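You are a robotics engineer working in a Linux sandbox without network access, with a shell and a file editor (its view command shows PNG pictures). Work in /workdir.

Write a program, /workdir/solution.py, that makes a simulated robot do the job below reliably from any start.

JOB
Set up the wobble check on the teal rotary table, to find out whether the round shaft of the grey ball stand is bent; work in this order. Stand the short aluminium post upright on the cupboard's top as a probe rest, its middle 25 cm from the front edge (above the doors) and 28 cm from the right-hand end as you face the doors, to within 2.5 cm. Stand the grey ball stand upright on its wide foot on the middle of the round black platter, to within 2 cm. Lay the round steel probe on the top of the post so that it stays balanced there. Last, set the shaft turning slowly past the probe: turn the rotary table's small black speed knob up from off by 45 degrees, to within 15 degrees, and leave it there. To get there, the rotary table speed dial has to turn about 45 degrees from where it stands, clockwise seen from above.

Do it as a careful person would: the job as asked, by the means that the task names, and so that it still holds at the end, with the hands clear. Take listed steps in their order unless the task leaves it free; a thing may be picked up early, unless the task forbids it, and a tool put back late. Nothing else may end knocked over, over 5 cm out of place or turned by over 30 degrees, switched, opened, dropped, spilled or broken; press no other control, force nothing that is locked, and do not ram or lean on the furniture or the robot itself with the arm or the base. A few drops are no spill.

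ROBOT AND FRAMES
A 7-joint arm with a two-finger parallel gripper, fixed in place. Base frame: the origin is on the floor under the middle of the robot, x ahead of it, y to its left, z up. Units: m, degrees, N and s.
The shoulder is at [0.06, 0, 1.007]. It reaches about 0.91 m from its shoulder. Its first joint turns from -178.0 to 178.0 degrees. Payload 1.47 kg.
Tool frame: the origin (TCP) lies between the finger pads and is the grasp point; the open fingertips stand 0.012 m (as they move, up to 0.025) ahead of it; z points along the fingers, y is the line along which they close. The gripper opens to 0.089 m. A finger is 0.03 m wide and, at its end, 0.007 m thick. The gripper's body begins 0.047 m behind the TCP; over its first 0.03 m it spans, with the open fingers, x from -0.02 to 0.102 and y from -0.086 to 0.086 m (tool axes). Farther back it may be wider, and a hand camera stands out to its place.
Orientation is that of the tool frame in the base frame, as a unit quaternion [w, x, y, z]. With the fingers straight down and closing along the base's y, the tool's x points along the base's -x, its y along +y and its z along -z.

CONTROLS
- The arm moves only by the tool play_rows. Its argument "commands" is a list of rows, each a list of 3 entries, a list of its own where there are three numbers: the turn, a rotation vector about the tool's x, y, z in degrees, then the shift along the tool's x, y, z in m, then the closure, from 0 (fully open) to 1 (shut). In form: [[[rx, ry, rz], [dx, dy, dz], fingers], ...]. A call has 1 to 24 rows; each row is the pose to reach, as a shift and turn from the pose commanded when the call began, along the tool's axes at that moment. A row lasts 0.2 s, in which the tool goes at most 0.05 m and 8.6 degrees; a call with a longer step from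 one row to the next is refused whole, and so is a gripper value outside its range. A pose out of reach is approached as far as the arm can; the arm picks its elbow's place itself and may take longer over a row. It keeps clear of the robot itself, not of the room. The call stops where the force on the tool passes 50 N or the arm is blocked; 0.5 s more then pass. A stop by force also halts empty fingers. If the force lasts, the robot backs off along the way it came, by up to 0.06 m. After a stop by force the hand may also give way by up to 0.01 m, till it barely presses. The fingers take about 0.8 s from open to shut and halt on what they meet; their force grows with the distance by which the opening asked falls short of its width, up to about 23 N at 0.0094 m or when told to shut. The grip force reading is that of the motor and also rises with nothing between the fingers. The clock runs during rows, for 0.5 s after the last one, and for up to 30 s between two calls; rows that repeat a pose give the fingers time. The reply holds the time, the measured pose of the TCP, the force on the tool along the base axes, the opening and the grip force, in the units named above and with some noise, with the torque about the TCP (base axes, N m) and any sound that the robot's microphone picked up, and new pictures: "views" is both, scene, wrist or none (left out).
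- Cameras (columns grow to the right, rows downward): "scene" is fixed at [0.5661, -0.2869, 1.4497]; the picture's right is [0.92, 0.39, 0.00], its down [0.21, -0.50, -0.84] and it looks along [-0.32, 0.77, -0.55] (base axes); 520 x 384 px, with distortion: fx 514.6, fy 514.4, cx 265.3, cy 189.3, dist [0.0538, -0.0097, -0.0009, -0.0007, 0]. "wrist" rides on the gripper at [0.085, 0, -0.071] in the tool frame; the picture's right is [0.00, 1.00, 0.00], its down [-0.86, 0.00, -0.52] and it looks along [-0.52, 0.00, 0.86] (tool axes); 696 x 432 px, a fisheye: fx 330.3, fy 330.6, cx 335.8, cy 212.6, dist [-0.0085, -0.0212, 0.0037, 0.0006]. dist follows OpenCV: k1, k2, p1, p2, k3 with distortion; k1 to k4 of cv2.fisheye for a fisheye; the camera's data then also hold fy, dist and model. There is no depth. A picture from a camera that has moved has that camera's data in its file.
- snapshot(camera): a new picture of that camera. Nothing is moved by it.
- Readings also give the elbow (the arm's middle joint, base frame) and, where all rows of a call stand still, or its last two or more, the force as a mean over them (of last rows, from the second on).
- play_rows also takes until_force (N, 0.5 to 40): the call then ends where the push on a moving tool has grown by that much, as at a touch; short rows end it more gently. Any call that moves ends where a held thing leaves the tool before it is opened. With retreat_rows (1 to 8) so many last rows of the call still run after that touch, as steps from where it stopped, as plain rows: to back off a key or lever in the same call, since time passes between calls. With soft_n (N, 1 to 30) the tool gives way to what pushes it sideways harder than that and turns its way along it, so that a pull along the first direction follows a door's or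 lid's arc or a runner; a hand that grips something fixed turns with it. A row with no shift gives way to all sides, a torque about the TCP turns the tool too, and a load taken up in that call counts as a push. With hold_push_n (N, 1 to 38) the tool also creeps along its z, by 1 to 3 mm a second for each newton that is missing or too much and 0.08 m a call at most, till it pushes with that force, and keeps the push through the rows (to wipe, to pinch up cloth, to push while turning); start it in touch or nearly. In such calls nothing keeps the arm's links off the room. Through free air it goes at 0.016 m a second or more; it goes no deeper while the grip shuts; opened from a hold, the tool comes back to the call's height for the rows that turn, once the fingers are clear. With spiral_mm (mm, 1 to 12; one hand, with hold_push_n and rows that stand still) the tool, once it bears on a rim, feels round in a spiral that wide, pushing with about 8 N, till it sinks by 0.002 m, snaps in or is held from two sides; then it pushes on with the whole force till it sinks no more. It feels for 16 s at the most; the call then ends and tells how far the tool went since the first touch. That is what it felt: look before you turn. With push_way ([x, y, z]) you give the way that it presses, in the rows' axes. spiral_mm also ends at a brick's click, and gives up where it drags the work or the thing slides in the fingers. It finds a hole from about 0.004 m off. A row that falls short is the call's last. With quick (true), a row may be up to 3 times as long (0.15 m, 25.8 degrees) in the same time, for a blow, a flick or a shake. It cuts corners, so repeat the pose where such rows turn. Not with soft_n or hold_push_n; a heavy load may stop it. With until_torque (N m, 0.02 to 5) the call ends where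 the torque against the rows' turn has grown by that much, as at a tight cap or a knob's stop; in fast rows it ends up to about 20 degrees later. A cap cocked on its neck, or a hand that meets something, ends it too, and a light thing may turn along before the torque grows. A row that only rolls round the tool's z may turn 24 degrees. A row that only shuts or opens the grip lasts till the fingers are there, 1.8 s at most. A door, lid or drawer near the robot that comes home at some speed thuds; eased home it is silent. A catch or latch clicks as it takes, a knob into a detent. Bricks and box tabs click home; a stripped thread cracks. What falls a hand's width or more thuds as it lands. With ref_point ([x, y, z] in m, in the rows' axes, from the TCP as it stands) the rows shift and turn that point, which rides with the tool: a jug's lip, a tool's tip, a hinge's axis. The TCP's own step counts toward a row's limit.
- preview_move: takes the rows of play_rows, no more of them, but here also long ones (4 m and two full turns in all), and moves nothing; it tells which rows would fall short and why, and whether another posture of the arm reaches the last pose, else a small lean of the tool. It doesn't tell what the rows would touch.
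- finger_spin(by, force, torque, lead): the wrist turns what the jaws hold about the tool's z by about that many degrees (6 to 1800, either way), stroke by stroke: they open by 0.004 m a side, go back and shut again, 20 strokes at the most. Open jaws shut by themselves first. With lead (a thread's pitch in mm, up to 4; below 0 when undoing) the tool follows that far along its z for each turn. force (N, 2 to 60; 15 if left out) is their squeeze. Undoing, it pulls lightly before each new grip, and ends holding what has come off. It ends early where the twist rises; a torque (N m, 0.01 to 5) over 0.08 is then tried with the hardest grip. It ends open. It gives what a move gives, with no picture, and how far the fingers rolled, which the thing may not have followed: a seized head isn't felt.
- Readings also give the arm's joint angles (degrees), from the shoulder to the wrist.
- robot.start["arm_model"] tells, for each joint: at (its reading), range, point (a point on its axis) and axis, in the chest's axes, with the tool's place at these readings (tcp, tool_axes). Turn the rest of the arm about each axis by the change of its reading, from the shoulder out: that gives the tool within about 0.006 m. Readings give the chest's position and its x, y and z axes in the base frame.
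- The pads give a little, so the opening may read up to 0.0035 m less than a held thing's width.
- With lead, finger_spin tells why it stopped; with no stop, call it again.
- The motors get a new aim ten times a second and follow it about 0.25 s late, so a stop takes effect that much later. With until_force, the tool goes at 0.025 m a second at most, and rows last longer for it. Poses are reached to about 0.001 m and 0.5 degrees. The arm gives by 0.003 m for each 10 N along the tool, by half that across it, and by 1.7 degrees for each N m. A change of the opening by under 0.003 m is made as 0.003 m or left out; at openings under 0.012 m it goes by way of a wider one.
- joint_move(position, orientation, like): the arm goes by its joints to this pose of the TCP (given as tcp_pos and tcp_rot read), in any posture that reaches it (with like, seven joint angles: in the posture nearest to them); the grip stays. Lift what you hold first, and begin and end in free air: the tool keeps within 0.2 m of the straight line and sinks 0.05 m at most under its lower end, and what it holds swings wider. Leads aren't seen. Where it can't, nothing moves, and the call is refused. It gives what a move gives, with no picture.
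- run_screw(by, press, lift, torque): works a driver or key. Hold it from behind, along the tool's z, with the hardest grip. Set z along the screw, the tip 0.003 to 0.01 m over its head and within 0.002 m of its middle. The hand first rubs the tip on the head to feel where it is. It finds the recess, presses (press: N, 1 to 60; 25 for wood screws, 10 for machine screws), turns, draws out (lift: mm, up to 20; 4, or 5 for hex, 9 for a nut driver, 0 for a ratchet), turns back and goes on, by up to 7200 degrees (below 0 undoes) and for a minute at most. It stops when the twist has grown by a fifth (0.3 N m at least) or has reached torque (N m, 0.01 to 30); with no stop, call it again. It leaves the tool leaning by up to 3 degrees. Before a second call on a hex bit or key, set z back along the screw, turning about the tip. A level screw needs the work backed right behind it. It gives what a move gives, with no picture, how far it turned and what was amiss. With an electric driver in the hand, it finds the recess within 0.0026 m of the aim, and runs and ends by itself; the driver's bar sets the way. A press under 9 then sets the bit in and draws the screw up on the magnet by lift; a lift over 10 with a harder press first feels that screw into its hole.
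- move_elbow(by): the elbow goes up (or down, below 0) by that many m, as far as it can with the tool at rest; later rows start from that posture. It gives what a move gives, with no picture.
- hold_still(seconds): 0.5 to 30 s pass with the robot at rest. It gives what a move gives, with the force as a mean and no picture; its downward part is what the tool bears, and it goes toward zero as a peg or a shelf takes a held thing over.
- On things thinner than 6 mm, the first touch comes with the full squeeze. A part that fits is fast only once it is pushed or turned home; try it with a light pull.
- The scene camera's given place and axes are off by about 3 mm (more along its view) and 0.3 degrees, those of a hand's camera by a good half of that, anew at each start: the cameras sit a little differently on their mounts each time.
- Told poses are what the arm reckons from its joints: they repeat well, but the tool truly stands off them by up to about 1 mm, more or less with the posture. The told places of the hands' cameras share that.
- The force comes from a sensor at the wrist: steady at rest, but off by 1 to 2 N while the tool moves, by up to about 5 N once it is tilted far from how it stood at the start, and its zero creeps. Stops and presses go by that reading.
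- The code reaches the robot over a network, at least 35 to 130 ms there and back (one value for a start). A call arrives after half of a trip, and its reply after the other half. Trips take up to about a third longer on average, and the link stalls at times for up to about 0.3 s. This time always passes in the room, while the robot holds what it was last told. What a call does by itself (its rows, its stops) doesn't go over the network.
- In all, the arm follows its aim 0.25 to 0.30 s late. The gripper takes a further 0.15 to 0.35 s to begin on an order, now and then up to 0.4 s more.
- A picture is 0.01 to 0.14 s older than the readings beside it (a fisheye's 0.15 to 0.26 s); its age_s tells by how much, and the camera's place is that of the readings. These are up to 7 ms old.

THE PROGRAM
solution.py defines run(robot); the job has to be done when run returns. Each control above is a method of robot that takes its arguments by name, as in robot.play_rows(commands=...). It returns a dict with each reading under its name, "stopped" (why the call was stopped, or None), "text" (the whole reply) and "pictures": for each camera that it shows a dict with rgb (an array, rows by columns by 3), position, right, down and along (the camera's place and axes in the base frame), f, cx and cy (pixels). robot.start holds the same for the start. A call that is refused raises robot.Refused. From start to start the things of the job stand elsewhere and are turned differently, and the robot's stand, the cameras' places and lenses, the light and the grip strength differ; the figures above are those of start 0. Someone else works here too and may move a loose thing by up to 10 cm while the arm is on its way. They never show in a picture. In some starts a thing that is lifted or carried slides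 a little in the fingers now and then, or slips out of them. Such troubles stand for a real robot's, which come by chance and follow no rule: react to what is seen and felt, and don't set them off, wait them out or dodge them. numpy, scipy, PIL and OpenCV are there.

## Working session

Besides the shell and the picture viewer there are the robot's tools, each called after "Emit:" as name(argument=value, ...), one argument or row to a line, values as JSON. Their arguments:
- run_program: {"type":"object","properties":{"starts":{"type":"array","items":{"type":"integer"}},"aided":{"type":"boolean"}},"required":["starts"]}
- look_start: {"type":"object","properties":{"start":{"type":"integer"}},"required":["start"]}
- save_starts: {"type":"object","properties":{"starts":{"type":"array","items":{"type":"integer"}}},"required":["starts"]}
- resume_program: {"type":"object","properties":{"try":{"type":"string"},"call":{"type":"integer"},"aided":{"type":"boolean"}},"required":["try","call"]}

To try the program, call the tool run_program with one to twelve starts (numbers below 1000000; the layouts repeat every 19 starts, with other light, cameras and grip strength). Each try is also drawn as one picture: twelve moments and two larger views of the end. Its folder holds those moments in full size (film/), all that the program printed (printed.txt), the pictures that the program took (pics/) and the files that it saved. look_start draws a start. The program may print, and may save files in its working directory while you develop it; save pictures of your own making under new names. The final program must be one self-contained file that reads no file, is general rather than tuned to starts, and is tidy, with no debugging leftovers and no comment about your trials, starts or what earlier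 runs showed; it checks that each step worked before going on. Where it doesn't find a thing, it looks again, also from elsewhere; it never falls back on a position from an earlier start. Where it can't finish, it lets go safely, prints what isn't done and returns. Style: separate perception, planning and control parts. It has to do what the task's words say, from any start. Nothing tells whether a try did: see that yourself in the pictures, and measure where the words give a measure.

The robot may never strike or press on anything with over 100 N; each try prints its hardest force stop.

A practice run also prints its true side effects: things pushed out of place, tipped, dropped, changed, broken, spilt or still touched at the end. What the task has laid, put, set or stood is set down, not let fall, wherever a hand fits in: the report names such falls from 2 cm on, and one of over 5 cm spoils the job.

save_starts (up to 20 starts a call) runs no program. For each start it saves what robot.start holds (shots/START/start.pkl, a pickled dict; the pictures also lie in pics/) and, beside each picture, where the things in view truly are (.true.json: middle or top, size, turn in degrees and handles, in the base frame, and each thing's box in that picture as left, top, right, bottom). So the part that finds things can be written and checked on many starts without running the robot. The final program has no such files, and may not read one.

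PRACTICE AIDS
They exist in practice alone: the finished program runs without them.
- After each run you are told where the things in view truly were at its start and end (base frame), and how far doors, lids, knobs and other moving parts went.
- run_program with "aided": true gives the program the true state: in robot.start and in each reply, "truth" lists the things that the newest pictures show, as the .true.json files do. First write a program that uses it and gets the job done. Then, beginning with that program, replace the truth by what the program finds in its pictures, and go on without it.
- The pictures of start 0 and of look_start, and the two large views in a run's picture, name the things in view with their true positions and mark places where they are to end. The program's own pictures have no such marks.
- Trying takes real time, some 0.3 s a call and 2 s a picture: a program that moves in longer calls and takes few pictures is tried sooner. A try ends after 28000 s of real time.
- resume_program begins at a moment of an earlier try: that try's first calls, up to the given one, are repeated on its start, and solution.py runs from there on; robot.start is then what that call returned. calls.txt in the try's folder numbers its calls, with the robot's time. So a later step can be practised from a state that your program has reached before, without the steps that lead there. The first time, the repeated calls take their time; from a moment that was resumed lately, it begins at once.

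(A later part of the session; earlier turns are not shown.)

```bash
cd /workdir; ls; ls src dev runs; wc -l src/*; cat dev/build.sh; cat src/p1_base.py src/p2_view.py
```

```text
dev
pics
runs
shots
solution.py
src
start0
dev:
a.png
aided1_DO_NOT_RUN.txt
b.png
base.py
build.sh
cam.py
chroma.py
harness.txt
hook_drop.txt
hook_hand.txt
hook_inhand.txt
ik.py
lg.sh
lib.py
m_scene_0.png
m_scene_1.png
m_scene_2.png
m_wrist_0.png
m_wrist_1.png
m_wrist_2.png
meas.py
mont.py
sheet.py
slides.py
snaps.py
t1.py
t10.py
t11.py
t12.py
t13.py
t14.py
t15.py
t16.py
t17.py
t18.py
t19.py
t2.py
t20.py
t3.py
t4.py
t5.py
t6.py
t7.py
t8.py
t9.py
tab.py

runs:
002_start0
003_start0
004_start1
004_start16
004_start2
004_start3
004_start4
004_start7
005_start0
006_start0
006_start1
006_start16
006_start3
007_start0
007_start1
007_start2
007_start4
007_start5
007_start6
008_start10
008_start11
008_start12
008_start13
008_start14
008_start15
008_start17
008_start18
008_start7
008_start8
008_start9
009_start19
009_start21
009_start23
009_start25
009_start28
009_start30
010_start0
011_start0
012_start23
012_start25
012_start26
012_start27
012_start29
012_start31
012_start35
012_start37

src:
p1_base.py
p2_view.py
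p3_bench.py
p4_things.py
p5_world.py
p6_plan.py
p7_arm.py
p8_job.py
  170 src/p1_base.py
  126 src/p2_view.py
  211 src/p3_bench.py
  296 src/p4_things.py
  111 src/p5_world.py
  236 src/p6_plan.py
  108 src/p7_arm.py
  224 src/p8_job.py
 1482 total
#!/bin/bash
# build.sh final | dev [hook files]
cd /workdir
if [ "$1" = final ]; then cat src/p*.py > solution.py; else shift; cat src/p*.py dev/harness.txt "$@" > solution.py; fi
python3 -c "import ast;ast.parse(open('/workdir/solution.py').read())" && wc -l solution.py
"""Sets up the wobble check on the rotary table.

The post goes to its place on the cupboard's top, the ball stand onto the platter, the probe
onto the post, and last the speed knob is turned up. Parts: sizes, geometry, perception,
planning, control, the job. Units are m, degrees and N; points are in the base frame.
"""
from dataclasses import dataclass, replace
from functools import cache, cached_property
from itertools import islice

import cv2
import numpy as np
from scipy.optimize import least_squares
from scipy.spatial.transform import Rotation

# ======================================================================================
# What the job asks, and the sizes of the things
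# ======================================================================================

POST_FROM_FRONT, POST_FROM_END = 0.25, 0.28
KNOB_TURN = 45.0

POST_SIDE, POST_HEIGHT = 0.040, 0.080
STAND_HEIGHT, STAND_FOOT, STAND_SHAFT = 0.062, 0.026, 0.0122    # the last two are radii
STAND_RIM, STAND_CONE = 0.004, 0.018                            # heights at which the cone begins and ends
PROBE_LENGTH, PROBE_RADIUS = 0.088, 0.008

# The rotary table in its own frame: from the middle of the platter's top, to the back, left and up.
PLATTER_RADIUS, MAT_RADIUS = 0.080, 0.075
CASE_FRONT, CASE_BACK, CASE_SIDE, CASE_TOP, CASE_FOOT = -0.175, 0.085, 0.085, -0.009, -0.064
LABEL_FRONT, LABEL_BACK, LABEL_SIDE = -0.169, -0.094, 0.075
KNOB_AT, KNOB_RADIUS, KNOB_TOP = -0.125, 0.014, 0.015

CUPBOARD_DEPTH, DOOR_THICKNESS = 0.45, 0.019

MAX_OPENING = 0.089
HAND_CAMERA = np.array([0.085, 0.0, -0.071])
WRIST_BEHIND_TCP = 0.247
UP = np.array([0.0, 0.0, 1.0])


class Trouble(Exception):
    """A move or a search did not work out; the step may be tried again."""


# ======================================================================================
# Geometry
# ======================================================================================

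def wrap(angle, period=360.0):
    return (angle + period / 2) % period - period / 2


def unit(vector):
    return vector / (np.linalg.norm(vector, axis=-1, keepdims=True) + 1e-12)


def level(heading):
    """The level unit vector with this heading."""
    angle = np.radians(heading)
    return np.stack([np.cos(angle), np.sin(angle), np.zeros_like(angle)], -1)


def heading_of(vector):
    return np.degrees(np.arctan2(vector[..., 1], vector[..., 0]))


def turned(rotation_vector):
    return Rotation.from_rotvec(rotation_vector, degrees=True).as_matrix()


def about_z(angle):
    return turned(np.multiply.outer(angle, UP))


def tool_axes(heading, tilt=0.0, lean=0.0):
    """Fingers down with the camera's side toward the heading, leant sideways, then tilted camera up."""
    return (about_z(heading) @ turned(np.multiply.outer(180.0 + lean, [1, 0, 0]))
            @ turned(np.multiply.outer(tilt, [0, 1, 0])))


def tool_angles(axes):
    """The heading, tilt and lean that give these tool axes."""
    return np.degrees([np.arctan2(axes[..., 0, 1], -axes[..., 1, 1]), np.arctan2(axes[..., 2, 0], -axes[..., 2, 2]),
                       np.arcsin(np.clip(-axes[..., 2, 1], -1, 1))])


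def lattice(*ticks):
    """All combinations of the ticks, one in each row."""
    return np.stack(np.meshgrid(*ticks, indexing="ij"), -1).reshape(-1, len(ticks)).astype(float)


def span(low, high, step):
    return np.linspace(low, high, int(np.ceil((high - low) / step - 1e-9)) + 1)


@dataclass
class Pose:
    """A place and three axes (the columns); with leading dimensions, many of them."""
    at: np.ndarray
    axes: np.ndarray

    def outward(self, points):
        return points @ np.swapaxes(self.axes, -1, -2) + (self.at[:, None] if self.at.ndim > 1 else self.at)

    def inward(self, points):
        return (points - self.at) @ self.axes

    def __matmul__(self, other):
        return Pose(self.at + (self.axes @ other.at[..., None])[..., 0], self.axes @ other.axes)

    def __getitem__(self, index):
        return Pose(self.at[index], self.axes[index])

    def inverse(self):
        return Pose(-self.at @ self.axes, self.axes.T)

    def raised(self, by):
        return Pose(self.at + np.multiply.outer(by, UP), self.axes)

    def at_height(self, height):
        return self.raised(height - self.at[2])

    @property
    def axis(self):
        """A thing's long axis, or the way in which the fingers point."""
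        return self.axes[..., 2]


def angle_between(first, second):
    """The turn that leads from one pose's axes to the other's."""
    return np.degrees(np.arccos(np.clip(((first.axes * second.axes).sum((-1, -2)) - 1) / 2, -1, 1)))


def fingertip_reach(opening):
    """How far the fingertips stand ahead of the TCP; they swing forward as they close."""
    return np.sqrt(0.055 ** 2 - (opening / 2 - 0.009) ** 2) - 0.030


def fingertips(tool, opening):
    """The middles of the two fingertips."""
    return tool.outward(lattice([0.0], [-opening / 2 - 0.0035, opening / 2 + 0.0035], [fingertip_reach(opening)]))


def hand_blocks(opening):
    """The hand as blocks in the tool frame, each given by its low and high corner."""
    tip, inside = fingertip_reach(opening), opening / 2
    blocks = [((-0.022, -0.052, -0.085), (0.022, 0.052, -0.047)),
              ((-0.045, -0.055, -0.290), (0.045, 0.055, -0.085)),
              ((0.066, -0.020, -0.095), (0.103, 0.020, -0.052))]
    for start, end, thickness in ((0.0, 0.009, 0.007), (0.009, 0.038, 0.013), (0.038, 0.049, 0.017),
                                  (0.049, 0.056, 0.026), (0.056, 0.061, 0.037), (0.061, 0.095, 0.051 - opening / 9)):
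        for low, high in ((inside, inside + thickness), (-inside - thickness, -inside)):
            blocks.append(((-0.016, low, tip - end), (0.016, high, tip - start)))
    return np.array(blocks)


def block_points(low, high, step):
    """Points over the faces of a block."""
    points = lattice(*(span(a, b, step) for a, b in zip(low, high)))
    return points[np.any(np.isclose(points, low) | np.isclose(points, high), axis=1)]


@cache
def hand_points(opening):
    """Points over the hand, closest together on the fingers."""
    return np.vstack([block_points(low, high, 0.008 if low[2] > -0.03 else 0.016 if low[2] > -0.1 else 0.03)
                      for low, high in hand_blocks(opening)])


# ======================================================================================
# Perception: pictures
# ======================================================================================

def blurred(image, sigma):
    return cv2.GaussianBlur(image, (0, 0), sigma)


def ramp(values, low, high):
    return np.clip((values - low) / (high - low), 0.0, 1.0)


def sample(image, pixels):
    """The image's values at any array of pixel positions; 0 outside of it."""
    flat = pixels.reshape(-1, 2).astype(np.float32)
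    padded = np.pad(flat, ((0, -len(flat) % 1024), (0, 0))).reshape(-1, 1024, 2)
    values = cv2.remap(image, padded, None, cv2.INTER_LINEAR)
    return values.reshape(-1, *image.shape[2:])[:len(flat)].reshape(pixels.shape[:-1] + image.shape[2:])


class View:
    """A picture with its camera's model; for the hand's camera also the tool's pose and opening."""

    def __init__(self, picture, tool=None, opening=None):
        self.rgb = np.asarray(picture["rgb"], np.float32)
        self.told = Pose(np.array(picture["position"], float),
                         np.array([picture["right"], picture["down"], picture["along"]], float).T)
        self.camera = self.told
        self.focal = np.array([picture["f"], picture.get("fy", picture["f"])])
        self.middle = np.array([picture["cx"], picture["cy"]])
        self.dist = list(picture.get("dist", [])) + [0.0] * 5
        self.fisheye = picture.get("model") == "fisheye"
        self.tool, self.opening = tool, opening
        self.cast = None

    def remount(self, error):
        """Allows for the camera's shift (m) and turn (degrees) on its mount."""
        self.camera = self.told @ Pose(error[:3], turned(error[3:]))

    def project(self, points):
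        local = self.camera.inward(points).astype(np.float32)
        x, y, z = local[..., 0], local[..., 1], local[..., 2]
        k = self.dist
        if self.fisheye:
            radius = np.sqrt(x * x + y * y) + 1e-9
            angle = np.minimum(np.arctan2(radius, z), 1.5)
            a2 = angle * angle
            scale = angle * (1 + a2 * (k[0] + a2 * (k[1] + a2 * (k[2] + a2 * k[3])))) / radius
            x, y = x * scale, y * scale
        else:
            z = np.maximum(z, 1e-3)
            x, y = x / z, y / z
            r2 = np.minimum(x * x + y * y, 2.0)
            scale = 1 + r2 * (k[0] + r2 * (k[1] + r2 * k[4]))
            x, y = (x * scale + 2 * k[2] * x * y + k[3] * (r2 + 2 * x * x),
                    y * scale + 2 * k[3] * x * y + k[2] * (r2 + 2 * y * y))
        return np.stack([x * self.focal[0] + self.middle[0], y * self.focal[1] + self.middle[1]], -1)

    def rays(self, pixels):
        matrix = np.array([[self.focal[0], 0, self.middle[0]], [0, self.focal[1], self.middle[1]], [0, 0, 1]])
        pixels = np.asarray(pixels, float).reshape(-1, 1, 2)
        flat = (cv2.fisheye.undistortPoints(pixels, matrix, np.array(self.dist[:4])) if self.fisheye
                else cv2.undistortPoints(pixels, matrix, np.array(self.dist[:5])))[:, 0]
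        return unit(np.c_[flat, np.ones(len(flat))] @ self.camera.axes.T)

    def on_level(self, pixels, height):
        """Where the pixels' rays meet a level plane."""
        rays = self.rays(pixels)
        return self.camera.at + rays * ((height - self.camera.at[2]) / rays[:, 2])[:, None]

    def pixel_size(self, point):
        return np.linalg.norm(point - self.camera.at, axis=-1) / self.focal[0]

    @cached_property
    def clear(self):
        """1 where the picture shows the room, 0 on the hand and outside of the lens's circle."""
        mask = np.ones(self.rgb.shape[:2], np.uint8)
        if self.fisheye:
            rows, columns = np.indices(mask.shape)
            mask[np.hypot(columns - self.middle[0], rows - self.middle[1]) > 1.02 * self.focal[0]] = 0
        if self.tool is not None:
            blocks = hand_blocks(self.opening)
            for low, high in blocks[blocks[:, 0, 0] < 0]:
                outline = self.project(self.tool.outward(block_points(low, high, 0.02)))
                cv2.fillConvexPoly(mask, cv2.convexHull(np.round(outline).astype(np.int32)), 0)
        return cv2.erode(mask, np.ones((5, 5), np.uint8), borderValue=0).astype(np.float32)

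    @cached_property
    def colour(self):
        """The picture without its colour cast: the one given, or else that of its middle tones."""
        soft = blurred(self.rgb, 1.0)
        cast = self.cast
        if cast is None:
            tones = soft[(self.clear > 0) & (soft.mean(2) > 45) & (soft.mean(2) < 230)]
            cast = np.median(tones / tones.mean(1, keepdims=True), axis=0) if len(tones) else np.ones(3)
        return (soft / cast).astype(np.float32)

    def chroma(self, plus, minus):
        return (self.colour[..., plus] - self.colour[..., minus]) / (self.colour.mean(2) + 15)

    @cached_property
    def light(self):
        return np.log(blurred(self.rgb.mean(2), 0.6) + 15)

    @cached_property
    def teal(self):
        return ramp(self.chroma(1, 0), 0.12, 0.28) * ramp(self.chroma(2, 0), 0.2, 0.4)

    @cached_property
    def slate(self):
        """How much each pixel has the blue-grey of the ball stand."""
        blue, green = self.chroma(2, 0), self.chroma(1, 0)
        return (ramp(blue, 0.03, 0.07) * ramp(green, 0.010, 0.030) * ramp(green, 0.15, 0.10)
                * ramp(0.85 * blue - green, 0.0, 0.012))

    @cached_property
    def warmth(self):
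        """Red over green: steel looks a little warmer than the cupboard's paint."""
        return self.chroma(0, 1)

    @cached_property
    def busy(self):
        """How much fine contrast there is around each pixel."""
        return ramp(blurred(abs(blurred(self.light, 0.8) - blurred(self.light, 3.0)), 5.0), 0.0, 0.04)
```

```bash
cd /workdir; cat src/p3_bench.py src/p4_things.py
```

```text
# ======================================================================================
# Perception: fitting tools
# ======================================================================================

def weighted_mean(values, weights):
    return (values * weights).sum(-1) / (weights.sum(-1) + 1e-6)


def correlation(values, pattern, weights, floor):
    """Normalised correlation along the last axis; a spread below the floor counts as blank."""
    values = values - weighted_mean(values, weights)[..., None]
    pattern = pattern - weighted_mean(pattern, weights)[..., None]
    return weighted_mean(values * pattern, weights) / np.sqrt(
        (weighted_mean(values ** 2, weights) + floor ** 2) * weighted_mean(pattern ** 2, weights) + 1e-9)


def in_batches(score, candidates, size=1000):
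    return np.concatenate([score(candidates[i:i + size]) for i in range(0, len(candidates), size)])


def climb(score, start, spread, rounds=9, count=120):
    """The best parameters near the start and their score, by the cross-entropy method."""
    random = np.random.default_rng(0)
    best = mean = np.array(start, float)
    shape, top = np.diag(spread), -np.inf
    for _ in range(rounds):
        tries = mean + random.standard_normal((count, len(shape))) @ shape
        tries[0] = best
        scores = score(tries)
        order = np.argsort(-scores)[:count // 8]
        best, top = tries[order[0]], scores[order[0]]
        shape = (tries[order] - mean) / np.sqrt(len(order))
        mean = tries[order].mean(0)
    return best, float(top)


def distinct_best(places, scores, count, apart):
    """Indices of the best candidates that lie apart from each other."""
    scores, chosen = scores.copy(), []
    while len(chosen) < count and np.isfinite(scores).any():
        chosen.append(int(np.argmax(scores)))
        scores[np.linalg.norm(places - places[chosen[-1]], axis=1) < apart] = -np.inf
    return chosen


def blob_middles(mask, count, least):
    """The middles of the largest blobs."""
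    _, _, stats, middles = cv2.connectedComponentsWithStats(mask.astype(np.uint8))
    areas = stats[1:, cv2.CC_STAT_AREA]
    return [middles[1 + i] for i in np.argsort(-areas)[:count] if areas[i] >= least]


# ======================================================================================
# Perception: the rotary table, the cupboard and the knob
# ======================================================================================

def table_pose(parameters):
    return Pose(parameters[..., :3], about_z(parameters[..., 3]))


def table_match(views, parameters):
    """How well the teal case, the white label and the black platter lie where they should."""
    back, left = lattice(span(CASE_FRONT - 0.02, CASE_BACK + 0.02, 0.0125), span(-0.105, 0.105, 0.0125)).T
    points = np.c_[back, left, np.full(len(back), CASE_TOP)]
    case = (back > CASE_FRONT) & (back < CASE_BACK) & (abs(left) < CASE_SIDE)
    label = (back > LABEL_FRONT) & (back < LABEL_BACK) & (abs(left) < LABEL_SIDE)
    platter = np.hypot(back, left) < PLATTER_RADIUS
    teal = 1.0 * (case & ~label & ~platter)
    light = np.select([label, platter, case], [1.0, -1.0, -0.4], 0.3)
    total, weight = 0.0, 0.3
    for view in views:
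        pixels = view.project(table_pose(parameters).outward(points))
        seen = sample(view.clear, pixels)
        share = ramp(seen.mean(-1), 0.3, 0.8)
        total = total + share * (correlation(sample(blurred(view.teal, 2), pixels), teal, seen, 0.1)
                                 + correlation(sample(blurred(view.light, 2), pixels), light, seen, 0.1)) / 2
        weight = weight + share
    return total / weight


def find_table(views):
    """The rotary table's rough place and heading, searched along the rays to teal blobs; or None."""
    seeds = []
    for view in views:
        mask = cv2.morphologyEx(1.0 * (view.teal * view.clear > 0.5), cv2.MORPH_CLOSE, np.ones((15, 15)))
        for middle in blob_middles(mask, 3, 150):
            for distance, heading in lattice(span(0.2, 1.6, 0.035), span(0, 345, 15)):
                point = view.camera.at + distance * view.rays(middle)[0]
                if 0.3 < point[2] < 1.2 and np.hypot(*point[:2]) < 1.1:
                    seeds.append([*(point + 0.045 * level(heading) + 0.02 * UP), heading])
    if not seeds:
        return None
    seeds = np.array(seeds)
    scores = in_batches(lambda tries: table_match(views, tries), seeds)
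    fits = [climb(lambda tries: table_match(views, tries), seeds[i], [0.02, 0.02, 0.02, 8.0], rounds=12)
            for i in distinct_best(seeds * [1, 1, 1, 0.002], scores, 5, 0.06)]
    parameters, score = max(fits, key=lambda fit: fit[1])
    return parameters if score > 0.35 else None


def table_outline():
    """Points on the label's and the black mat's edges, and the way to the bright side of each."""
    along, across = span(LABEL_FRONT + 0.008, LABEL_BACK - 0.008, 0.006), span(-0.066, 0.066, 0.008)
    points, normals = [], []
    for backs, lefts, normal in ((along, [LABEL_SIDE], (0, -1, 0)), (along, [-LABEL_SIDE], (0, 1, 0)),
                                 ([LABEL_BACK], across, (-1, 0, 0)), ([LABEL_FRONT], across, (1, 0, 0))):
        points.append(lattice(backs, lefts, [CASE_TOP]))
        normals.append(np.tile(normal, (len(points[-1]), 1)))
    ring = level(span(0, 354, 6))
    return np.vstack(points + [MAT_RADIUS * ring]), np.vstack(normals + [ring])


def fit_table(views, rough):
    """Fits the table's edges in pictures of the hand's camera, and with them that camera's mounting error."""
    points, normals = table_outline()
    guess = np.r_[rough, np.zeros(7)]
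    doubt = np.array([0.0017, 0.0017, 0.0025, 0.2, 0.2, 0.2, 0.5])      # mounting shift and turn; spread of bright edges

    def misses(values, edges):
        table, parts = table_pose(values[:4]), []
        for view, (pixels, good) in zip(views, edges):
            view.remount(values[4:10])
            here = view.project(table.outward(points))
            across = unit(view.project(table.outward(points + 0.002 * normals)) - here)
            parts.append((((pixels - here) * across).sum(1) - values[10])[good])
        return np.concatenate(parts)

    def penalties(values, edges):
        pixels = misses(values, edges)
        return np.r_[0.25 * pixels / (1 + (pixels / 0.7) ** 2) ** 0.3, values[4:] / doubt]

    for reach in (0.012, 0.005, 0.003):
        steps, edges = span(-reach, reach, 0.00025), []
        for view in views:
            view.remount(guess[4:10])
            lines = view.project(table_pose(guess[:4]).outward(
                (points[:, None] + steps[:, None] * normals[:, None]).reshape(-1, 3))).reshape(len(points), -1, 2)
            slope = np.gradient(sample(blurred(view.rgb.mean(2), 0.8), lines), axis=1)
            peak = slope.max(1, keepdims=True)
            near = abs(np.arange(len(steps)) - slope.argmax(1)[:, None]) <= 8
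            weights = np.maximum(slope - 0.6 * peak, 0) * near + 1e-9
            pixels = (lines * weights[..., None]).sum(1) / weights.sum(1, keepdims=True)
            edges.append((pixels, (peak[:, 0] > 1.5) & (sample(view.clear, lines).min(1) > 0.5)))
        scale = np.r_[0.002, 0.002, 0.002, 0.5, doubt]
        fit = least_squares(lambda step: penalties(guess + (step - 1) * scale, edges), np.ones(11), diff_step=0.05)
        guess = guess + (fit.x - 1) * scale
    if np.sum(abs(misses(guess, edges)) < 1.0) < 0.5 * len(points) * len(views):
        raise Trouble("the rotary table's edges are not seen well enough")
    return table_pose(guess[:4]), guess[4:10]


def hidden_by_block(view, pose, low, high):
    """1 at the pixels which a block covers."""
    mask = np.zeros(view.clear.shape, np.float32)
    outline = view.project(pose.outward(block_points(np.array(low), np.array(high), 0.03)))
    return cv2.fillConvexPoly(mask, cv2.convexHull(np.round(outline).astype(np.int32)), 1.0)


def find_corner(views, table):
    """The corner of the cupboard's top at the front edge and the right-hand end; x runs back, y left.

    The front edge is the dark joint above the doors, with the doors' own edge just beyond it.
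    """
    masks = [view.clear * (1 - hidden_by_block(view, table, (CASE_FRONT - 0.004, -CASE_SIDE - 0.004, CASE_FOOT),
                                               (CASE_BACK + 0.004, CASE_SIDE + 0.004, 0.003))) for view in views]
    images = [np.log(blurred(view.rgb, 0.6) + 15) for view in views]

    def strips(frame, offsets, stations, swap):
        points = lattice(offsets, stations, [0.0])[:, [1, 0, 2] if swap else [0, 1, 2]]
        for view, image, mask in zip(views, images, masks):
            pixels = view.project(frame.outward(points)).reshape(len(offsets), len(stations), 2)
            yield sample(image, pixels), sample(mask, pixels) > 0.99

    def away(strip, by):
        return np.roll(strip, -by, axis=0)

    def step(colours, seen):
        """For each line, the share of it along which the colour changes, taken over short stretches."""
        change = cv2.blur(away(colours, 2) - away(colours, -2), (7, 1))
        both = away(seen, 3) & away(seen, -3)
        both[:3] = both[-3:] = False
        return (ramp(np.abs(change).max(-1), 0.01, 0.10) * both).sum(1), both.sum(1)

    def joint(colours, seen):
        light = cv2.blur(colours.mean(-1), (5, 1))
        both = away(seen, 4) & away(seen, -4)
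        both[:4] = both[-4:] = False
        return (ramp(np.minimum(away(light, 4), away(light, -4)) - light, 0.01, 0.08) * both).sum(1), both.sum(1)

    def pooled(test, samples):
        sums, counts = np.sum([test(*strip) for strip in samples], axis=0)
        return sums / np.maximum(counts, 50)

    offsets, fronts = span(-0.45, CASE_FRONT, 0.001), []
    for skew in span(-12, 12, 0.4):
        frame = Pose(table.at + CASE_FOOT * UP, table.axes @ about_z(skew))
        samples = list(strips(frame, offsets, span(-0.10, 0.30, 0.004), False))
        scores = pooled(joint, samples) + 0.3 * away(pooled(step, samples), -round(DOOR_THICKNESS / 0.001))
        fronts.append((scores.max(), offsets[scores.argmax()], frame))
    front_score, front, frame = max(fronts, key=lambda found: found[0])

    offsets = span(-0.40, -CASE_SIDE, 0.001)
    samples = list(strips(frame, offsets, span(front + 0.01, front + CUPBOARD_DEPTH - 0.03, 0.004), True))
    scores = pooled(step, samples)
    scores = np.convolve(scores, np.ones(3) / 3, "same")
    peaks = np.flatnonzero((scores > 0.75 * scores.max()) & (scores >= cv2.dilate(scores, np.ones((15, 1)))[:, 0]))
    if front_score < 0.5 or scores.max() < 0.45:
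        raise Trouble("the cupboard's edges are not seen well enough")
    return Pose(frame.outward(np.array([front, offsets[peaks[-1]], 0.0])), frame.axes)


def block_distance(points, low, high):
    """Signed distance from a block."""
    beyond = np.maximum(np.array(low) - points, points - np.array(high))
    return np.linalg.norm(np.maximum(beyond, 0), axis=-1) + np.minimum(beyond.max(-1), 0)


def round_distance(points, radius, low, high):
    """Signed distance from a cylinder about z."""
    flat = np.stack([np.hypot(points[..., 0], points[..., 1]), points[..., 2]], -1)
    return block_distance(flat, (-radius, low), (radius, high))


@dataclass
class Bench:
    """What stays in place: the rotary table (at the platter's middle) and the cupboard's top (at its corner)."""
    table: Pose
    corner: Pose

    @property
    def top(self):
        return self.corner.at[2]

    @property
    def knob(self):
        return self.table.outward(np.array([KNOB_AT, 0.0, KNOB_TOP]))

    @property
    def post_goal(self):
        return self.corner.outward(np.array([POST_FROM_FRONT, POST_FROM_END, 0.0]))

    @property
    def left(self):
        """The heading along the cupboard, to the left as one faces the doors."""
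        return heading_of(self.corner.axes[:, 1])

    def area(self, step):
        """Points over the part of the top where the loose things can be."""
        return self.corner.outward(lattice(span(-0.01, CUPBOARD_DEPTH - 0.02, step), span(0.0, 0.58, step), [0.0]))

    def support(self, points):
        """The height of the fixed surface under each point."""
        back, left, _ = np.moveaxis(self.table.inward(points), -1, 0)
        case = (back > CASE_FRONT) & (back < CASE_BACK) & (abs(left) < CASE_SIDE)
        return np.select([np.hypot(back, left) < PLATTER_RADIUS, case],
                         [self.table.at[2], self.table.at[2] + CASE_TOP], self.top)

    def colour_cast(self, view):
        """The colour of the bare top in a picture, or None if it shows too little of it."""
        points = self.area(0.008)
        pixels = view.project(points[self.support(points) == self.top])
        tones = sample(blurred(view.rgb, 2.0), pixels)[sample(view.clear, pixels) > 0.99]
        tones = tones[(tones.mean(1) > 40) & (tones[:, 0] > 0.7 * tones[:, 1])]
        return np.median(tones / tones.mean(1, keepdims=True), axis=0) if len(tones) > 100 else None


# ======================================================================================
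# Perception: the loose things. Each has its z along its length and its origin in its middle.
# ======================================================================================

@dataclass
class Rest:
    """One way to rest on a level surface, and how finely to search for it."""
    axes: np.ndarray
    height: float
    headings: np.ndarray
    step: float
    telltale: float     # the height at which the thing is easiest to see

    def poses(self, spots, headings):
        return Pose(spots + self.height * UP, about_z(headings) @ self.axes)


def across_view(view, poses):
    """For round things: the way to the camera, its distance, and the way across the axis as seen from it."""
    toward = view.camera.at - poses.at
    distance = np.linalg.norm(toward, axis=-1)
    toward = toward / distance[:, None]
    return toward, distance, unit(np.cross(poses.axis, toward) + 1e-7 * np.cross(view.camera.axes[:, 0], toward))


class Post:
    """A length of slotted profile: its ends show the section, each side a dark slot."""
    name = "post"
    length, grip_width, found_from, sure_from = POST_HEIGHT, POST_SIDE, 0.42, 0.6
    grip_places, grip_sides = {-0.01: 0.0, 0.01: 0.0, -0.028: 2.0, 0.028: 2.0}, span(0, 270, 90)
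    rests = (Rest(np.eye(3), POST_HEIGHT / 2, span(0, 80, 10), 0.0035, POST_HEIGHT),
             Rest(turned([0, 90, 0]), POST_SIDE / 2, span(0, 170, 10), 0.005, POST_SIDE))
    half = np.array([POST_SIDE, POST_SIDE, POST_HEIGHT]) / 2

    def __init__(self):
        end = lattice(span(-0.0183, 0.0183, 0.0034), span(-0.0183, 0.0183, 0.0034), [POST_HEIGHT / 2])
        fine = end[:, None, :2] + lattice(span(-0.002, 0.002, 0.001), span(-0.002, 0.002, 0.001))
        side = lattice([POST_SIDE / 2], span(-0.0165, 0.0165, 0.003), span(-0.036, 0.036, 0.018))
        slot = ramp(abs(side[:, 1]), 0.002, 0.006)
        self.faces = ((2, end, self.metal(fine).mean(1), 2.0), (0, side, slot, 1.0),
                      (1, side[:, [1, 0, 2]], slot, 1.0))

    @staticmethod
    def metal(points):
        far, near = 1000 * abs(points).max(-1), 1000 * abs(points).min(-1)
        slot = (far > 7.5) & (near < np.where(far < 15.5, np.minimum(far - 3, 10), 4))
        return ~(slot | (np.hypot(far, near) < 3.4) | ((near > 12.5) & (far < 17.5)))

    def distance(self, points):
        return block_distance(points, -self.half, self.half)

    @cached_property
    def shell(self):
        return block_points(-self.half, self.half, 0.01)

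    def hint(self, view):
        return view.busy

    def match(self, view, poses):
        """How well the faces that look toward the camera show their pattern, and how much of them is seen."""
        eye = np.einsum("nji,nj->ni", poses.axes, view.camera.at - poses.at)
        mirrored = Pose(poses.at, poses.axes * np.where(eye < 0, -1, 1)[:, None, :])
        total, weight = 0.0, 1e-6
        for axis, points, pattern, worth in self.faces:
            pixels = view.project(mirrored.outward(points))
            seen, light = sample(view.clear, pixels), sample(view.light, pixels)
            facing = (abs(eye[:, axis]) - self.half[axis]) / np.linalg.norm(eye, axis=1)
            share = worth * ramp(facing, 0.05, 0.7) * seen.mean(1)
            fit = correlation(light, pattern, seen, 0.08)
            if axis < 2:
                fit = fit * (0.55 + 0.45 * self.slot_ends(view, mirrored, axis))
            total, weight = total + share * fit, weight + share
        return total / weight, np.minimum(weight, 1.0)

    def slot_ends(self, view, poses, axis):
        """How sharply the picture changes at the two ends of a side."""
        points = lattice([POST_SIDE / 2], [-0.015, -0.008, 0.0, 0.008, 0.015], [-0.0415, -0.0385, 0.0385, 0.0415])
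        pixels = view.project(poses.outward(points[:, [axis, 1 - axis, 2]]))
        change = sample(view.light, pixels[:, ::2]) - sample(view.light, pixels[:, 1::2])
        return np.tanh(abs(change) / 0.2).mean(1)


class Stand:
    """A blue-grey shaft on a conical foot, known by its colour and outline."""
    name = "ball stand"
    length, grip_width, found_from, sure_from = STAND_HEIGHT, 2 * STAND_SHAFT, 0.5, 0.8
    grip_places, grip_sides = {0.017: 0.0, 0.005: 1.0, 0.028: 1.5}, span(0, 350, 10)
    slope = np.degrees(np.arctan2(STAND_FOOT - STAND_SHAFT, STAND_HEIGHT - STAND_RIM))
    rests = (Rest(np.eye(3), STAND_HEIGHT / 2, np.zeros(1), 0.005, STAND_HEIGHT / 2),
             Rest(turned([0, 90 + slope, 0]), 0.019, span(0, 340, 20), 0.008, 0.019))
    heights = np.r_[0.001, span(STAND_RIM, STAND_CONE, 0.005), span(0.024, STAND_HEIGHT - 0.001, 0.007)]
    radii = np.interp(heights, [STAND_RIM, STAND_CONE], [STAND_FOOT, STAND_SHAFT])
    heights = heights - STAND_HEIGHT / 2

    def distance(self, points):
        foot = -STAND_HEIGHT / 2
        return np.minimum(round_distance(points, STAND_SHAFT, foot, -foot),
                          round_distance(points, STAND_FOOT, foot, foot + (STAND_RIM + STAND_CONE) / 2))

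    @cached_property
    def shell(self):
        return (self.radii[:, None, None] * level(span(0, 330, 30)) + self.heights[:, None, None] * UP).reshape(-1, 3)

    def hint(self, view):
        return blurred(view.slate, 2.0)

    def match(self, view, poses):
        """The overlap of the outline with the blue-grey pixels, and how much of it is seen."""
        toward, distance, across = across_view(view, poses)
        along = np.cross(toward, across)
        a, b = lattice(span(-0.048, 0.048, 0.003), span(-0.036, 0.036, 0.003)).T.astype(np.float32)
        pixels = view.project(poses.at[:, None] + a[:, None] * along[:, None] + b[:, None] * across[:, None])
        facing, sideways = (poses.axis * toward).sum(1)[:, None], (poses.axis * along).sum(1)[:, None]
        inside = np.zeros(pixels.shape[:2], np.float32)
        for height, radius in zip(self.heights, self.radii):
            zoom = 1 / np.maximum(1 - height * facing / distance[:, None], 0.2)
            depth = radius * abs(facing)
            depth = np.maximum(depth, 0.003) if abs(height) > 0.028 else np.maximum(depth, 0.008)
            off = np.hypot((a / zoom - height * sideways) / depth, b / zoom / radius)
            inside = np.maximum(inside, ramp((1 - off) * np.minimum(depth, radius), -0.0012, 0.0012))
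        seen, slate = sample(view.clear, pixels), sample(view.slate, pixels)
        overlap = (np.minimum(inside, slate) * seen).sum(1) / ((np.maximum(inside, slate) * seen).sum(1) + 1)
        return overlap, ramp(weighted_mean(seen, inside), 0.2, 0.9)


class Probe:
    """A steel rod: warm grey, streaked with highlights along its length."""
    name = "probe"
    length, grip_width, found_from, sure_from = PROBE_LENGTH, 2 * PROBE_RADIUS, 0.47, 0.68
    grip_places = {place: abs(place) / 0.01 for place in span(-0.042, 0.042, 0.0105)}
    grip_sides = (-10, 0, 10, 170, 180, 190)
    rests = (Rest(turned([0, 90, 0]), PROBE_RADIUS, span(0, 170, 10), 0.005, PROBE_RADIUS),)
    along = np.r_[-0.054, -0.0475, span(-0.0405, 0.0405, 0.009), 0.0475, 0.054]
    across = span(-0.016, 0.016, 0.002)

    def distance(self, points):
        return round_distance(points, PROBE_RADIUS, -PROBE_LENGTH / 2, PROBE_LENGTH / 2)

    @cached_property
    def shell(self):
        return (PROBE_RADIUS * level(span(0, 315, 45))
                + span(-PROBE_LENGTH / 2, PROBE_LENGTH / 2, 0.011)[:, None, None] * UP).reshape(-1, 3)

    def hint(self, view):
        return view.busy

    def match(self, view, poses):
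        """How much the rod stands out from what is beside it and beyond its ends, and how much of it is seen."""
        toward, _, across = across_view(view, poses)
        on_rod = abs(self.along) < PROBE_LENGTH / 2
        near_end = ~on_rod & (self.along * (poses.axis * toward).sum(1)[:, None] > 0)
        bulge = np.where(near_end, -1, 1)[..., None] * np.sqrt(np.maximum(PROBE_RADIUS ** 2 - self.across ** 2, 0))
        pixels = view.project(poses.at[:, None, None] + self.along[:, None, None] * poses.axis[:, None, None]
                              + self.across[:, None] * across[:, None, None]
                              + bulge[..., None] * np.cross(across, poses.axis)[:, None, None])
        light = sample(view.light, pixels)
        warmth = np.interp(sample(view.warmth, pixels), [-0.08, -0.012, 0.04], [0.25, -0.3, 1.0])     # it may mirror teal
        core = abs(self.across) < 0.007
        seen = sample(view.clear, pixels)[..., core].min(-1)
        rod, beyond = on_rod * seen, ~on_rod * seen

        slope = np.tanh(np.diff(light, axis=-1) / 0.15)
        inner = abs(self.across[1:] + self.across[:-1]) / 2 < 0.008
        rough, tint = abs(slope)[..., inner].mean(-1), warmth[..., core].mean(-1)
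        ends = weighted_mean(rough + tint, rod) - weighted_mean(rough + tint, beyond)

        halves = np.stack([rod * (self.along < -0.01), rod * (self.along > 0.01)], 1)
        streaks = abs(weighted_mean(np.swapaxes(slope, 1, 2)[:, None], halves[:, :, None])).mean(1)
        tints = weighted_mean(np.swapaxes(warmth, 1, 2), rod[:, None])
        body = streaks[:, inner].mean(1)
        sides = (body - 0.4 * streaks[:, [0, 1, -2, -1]].mean(1) + tints[:, core].mean(1)
                 - np.maximum(tints[:, :3].mean(1), tints[:, -3:].mean(1)) / 2 - tints[:, [0, 1, -2, -1]].mean(1) / 2)
        score = np.sqrt(np.maximum(ends, 0) * np.maximum(sides, 0)) * ramp(body, 0.1, 0.3)
        return score / 1.3, ramp(seen.mean(-1), 0.3, 1.0)


THINGS = POST, STAND, PROBE = Post(), Stand(), Probe()


def evidence(thing, views, poses):
    """A score for each pose, pooled over the pictures that show it."""
    scores, weights = np.moveaxis([thing.match(view, poses) for view in views], 1, 0)
    return (scores * weights).sum(0) / np.maximum(weights.sum(0), 0.7)


def is_upright(pose):
    return abs(pose.axis[2]) > 0.95


def refit(thing, views, pose):
    """The best pose near the given one, slid and turned on its support, and its score."""
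    def poses(tries):
        return Pose(pose.at + tries[..., :3], about_z(tries[..., 3]) @ pose.axes)

    turn = 0.0 if thing is STAND and is_upright(pose) else 4.0
    best, score = climb(lambda tries: evidence(thing, views, poses(tries)), np.zeros(4),
                        [0.003, 0.003, 0.0, turn], rounds=7, count=64)
    return poses(best), score


def search(thing, views, spots_at):
    """Likely resting poses of the thing with their scores. spots_at(step) gives the points on which it may rest."""
    fits = []
    for rest in thing.rests:
        spots = spots_at(rest.step)
        hints, seen = np.moveaxis([[sample(image, view.project(spots + rest.telltale * UP))
                                    for image in (thing.hint(view), view.clear)] for view in views], 1, 0)
        spots = spots[(hints * seen).sum(0) > 0.45 * seen.sum(0) + 0.01]
        if len(spots):
            seeds = np.c_[np.repeat(spots, len(rest.headings), axis=0), np.tile(rest.headings, len(spots))]
            scores = in_batches(lambda tries: evidence(thing, views, rest.poses(tries[:, :3], tries[:, 3])), seeds)
            fits += [refit(thing, views, rest.poses(seeds[i, :3], seeds[i, 3]))
                     for i in distinct_best(seeds[:, :3], scores, 4, 0.015)]
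    return sorted(fits, key=lambda fit: -fit[1])


def read_knob(view, bench):
    """The middle of the knob's top, and how far its white pointer is turned clockwise from off (the table's left)."""
    ring = level(span(0, 345, 15))
    rim = np.vstack([radius * ring - 0.005 * UP for radius in (0.012, 0.013, 0.0155, 0.0165)])
    bar = lattice([-0.0028, -0.0007, 0.0007, 0.0028], span(0.003, 0.0105, 0.0015), [0.0])

    def match(points, pattern):
        pixels = view.project(points)
        return correlation(sample(view.light, pixels), pattern, sample(view.clear, pixels), 0.1)

    shift, rim_score = climb(lambda tries: match(bench.knob + tries[:, None] + rim, np.repeat([0, 0, 1, 1], len(ring))),
                             np.zeros(3), [0.003, 0.003, 0.0])
    middle = bench.knob + shift

    def pointer(tries):
        axes = bench.table.axes @ about_z(-tries[:, 0])
        return match(Pose(middle + tries[:, 1:] * axes[..., 0], axes).outward(bar), 1.0 * (abs(bar[:, 0]) < 0.001))

    seeds = lattice(span(-90, 265, 5), [-0.001, 0.0, 0.001])
    (angle, _), bar_score = climb(pointer, seeds[np.argmax(pointer(seeds))], [4.0, 0.0005])
    if rim_score < 0.5 or bar_score < 0.6:
        raise Trouble("the speed knob is not seen well enough")
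    return middle, float(angle)
```

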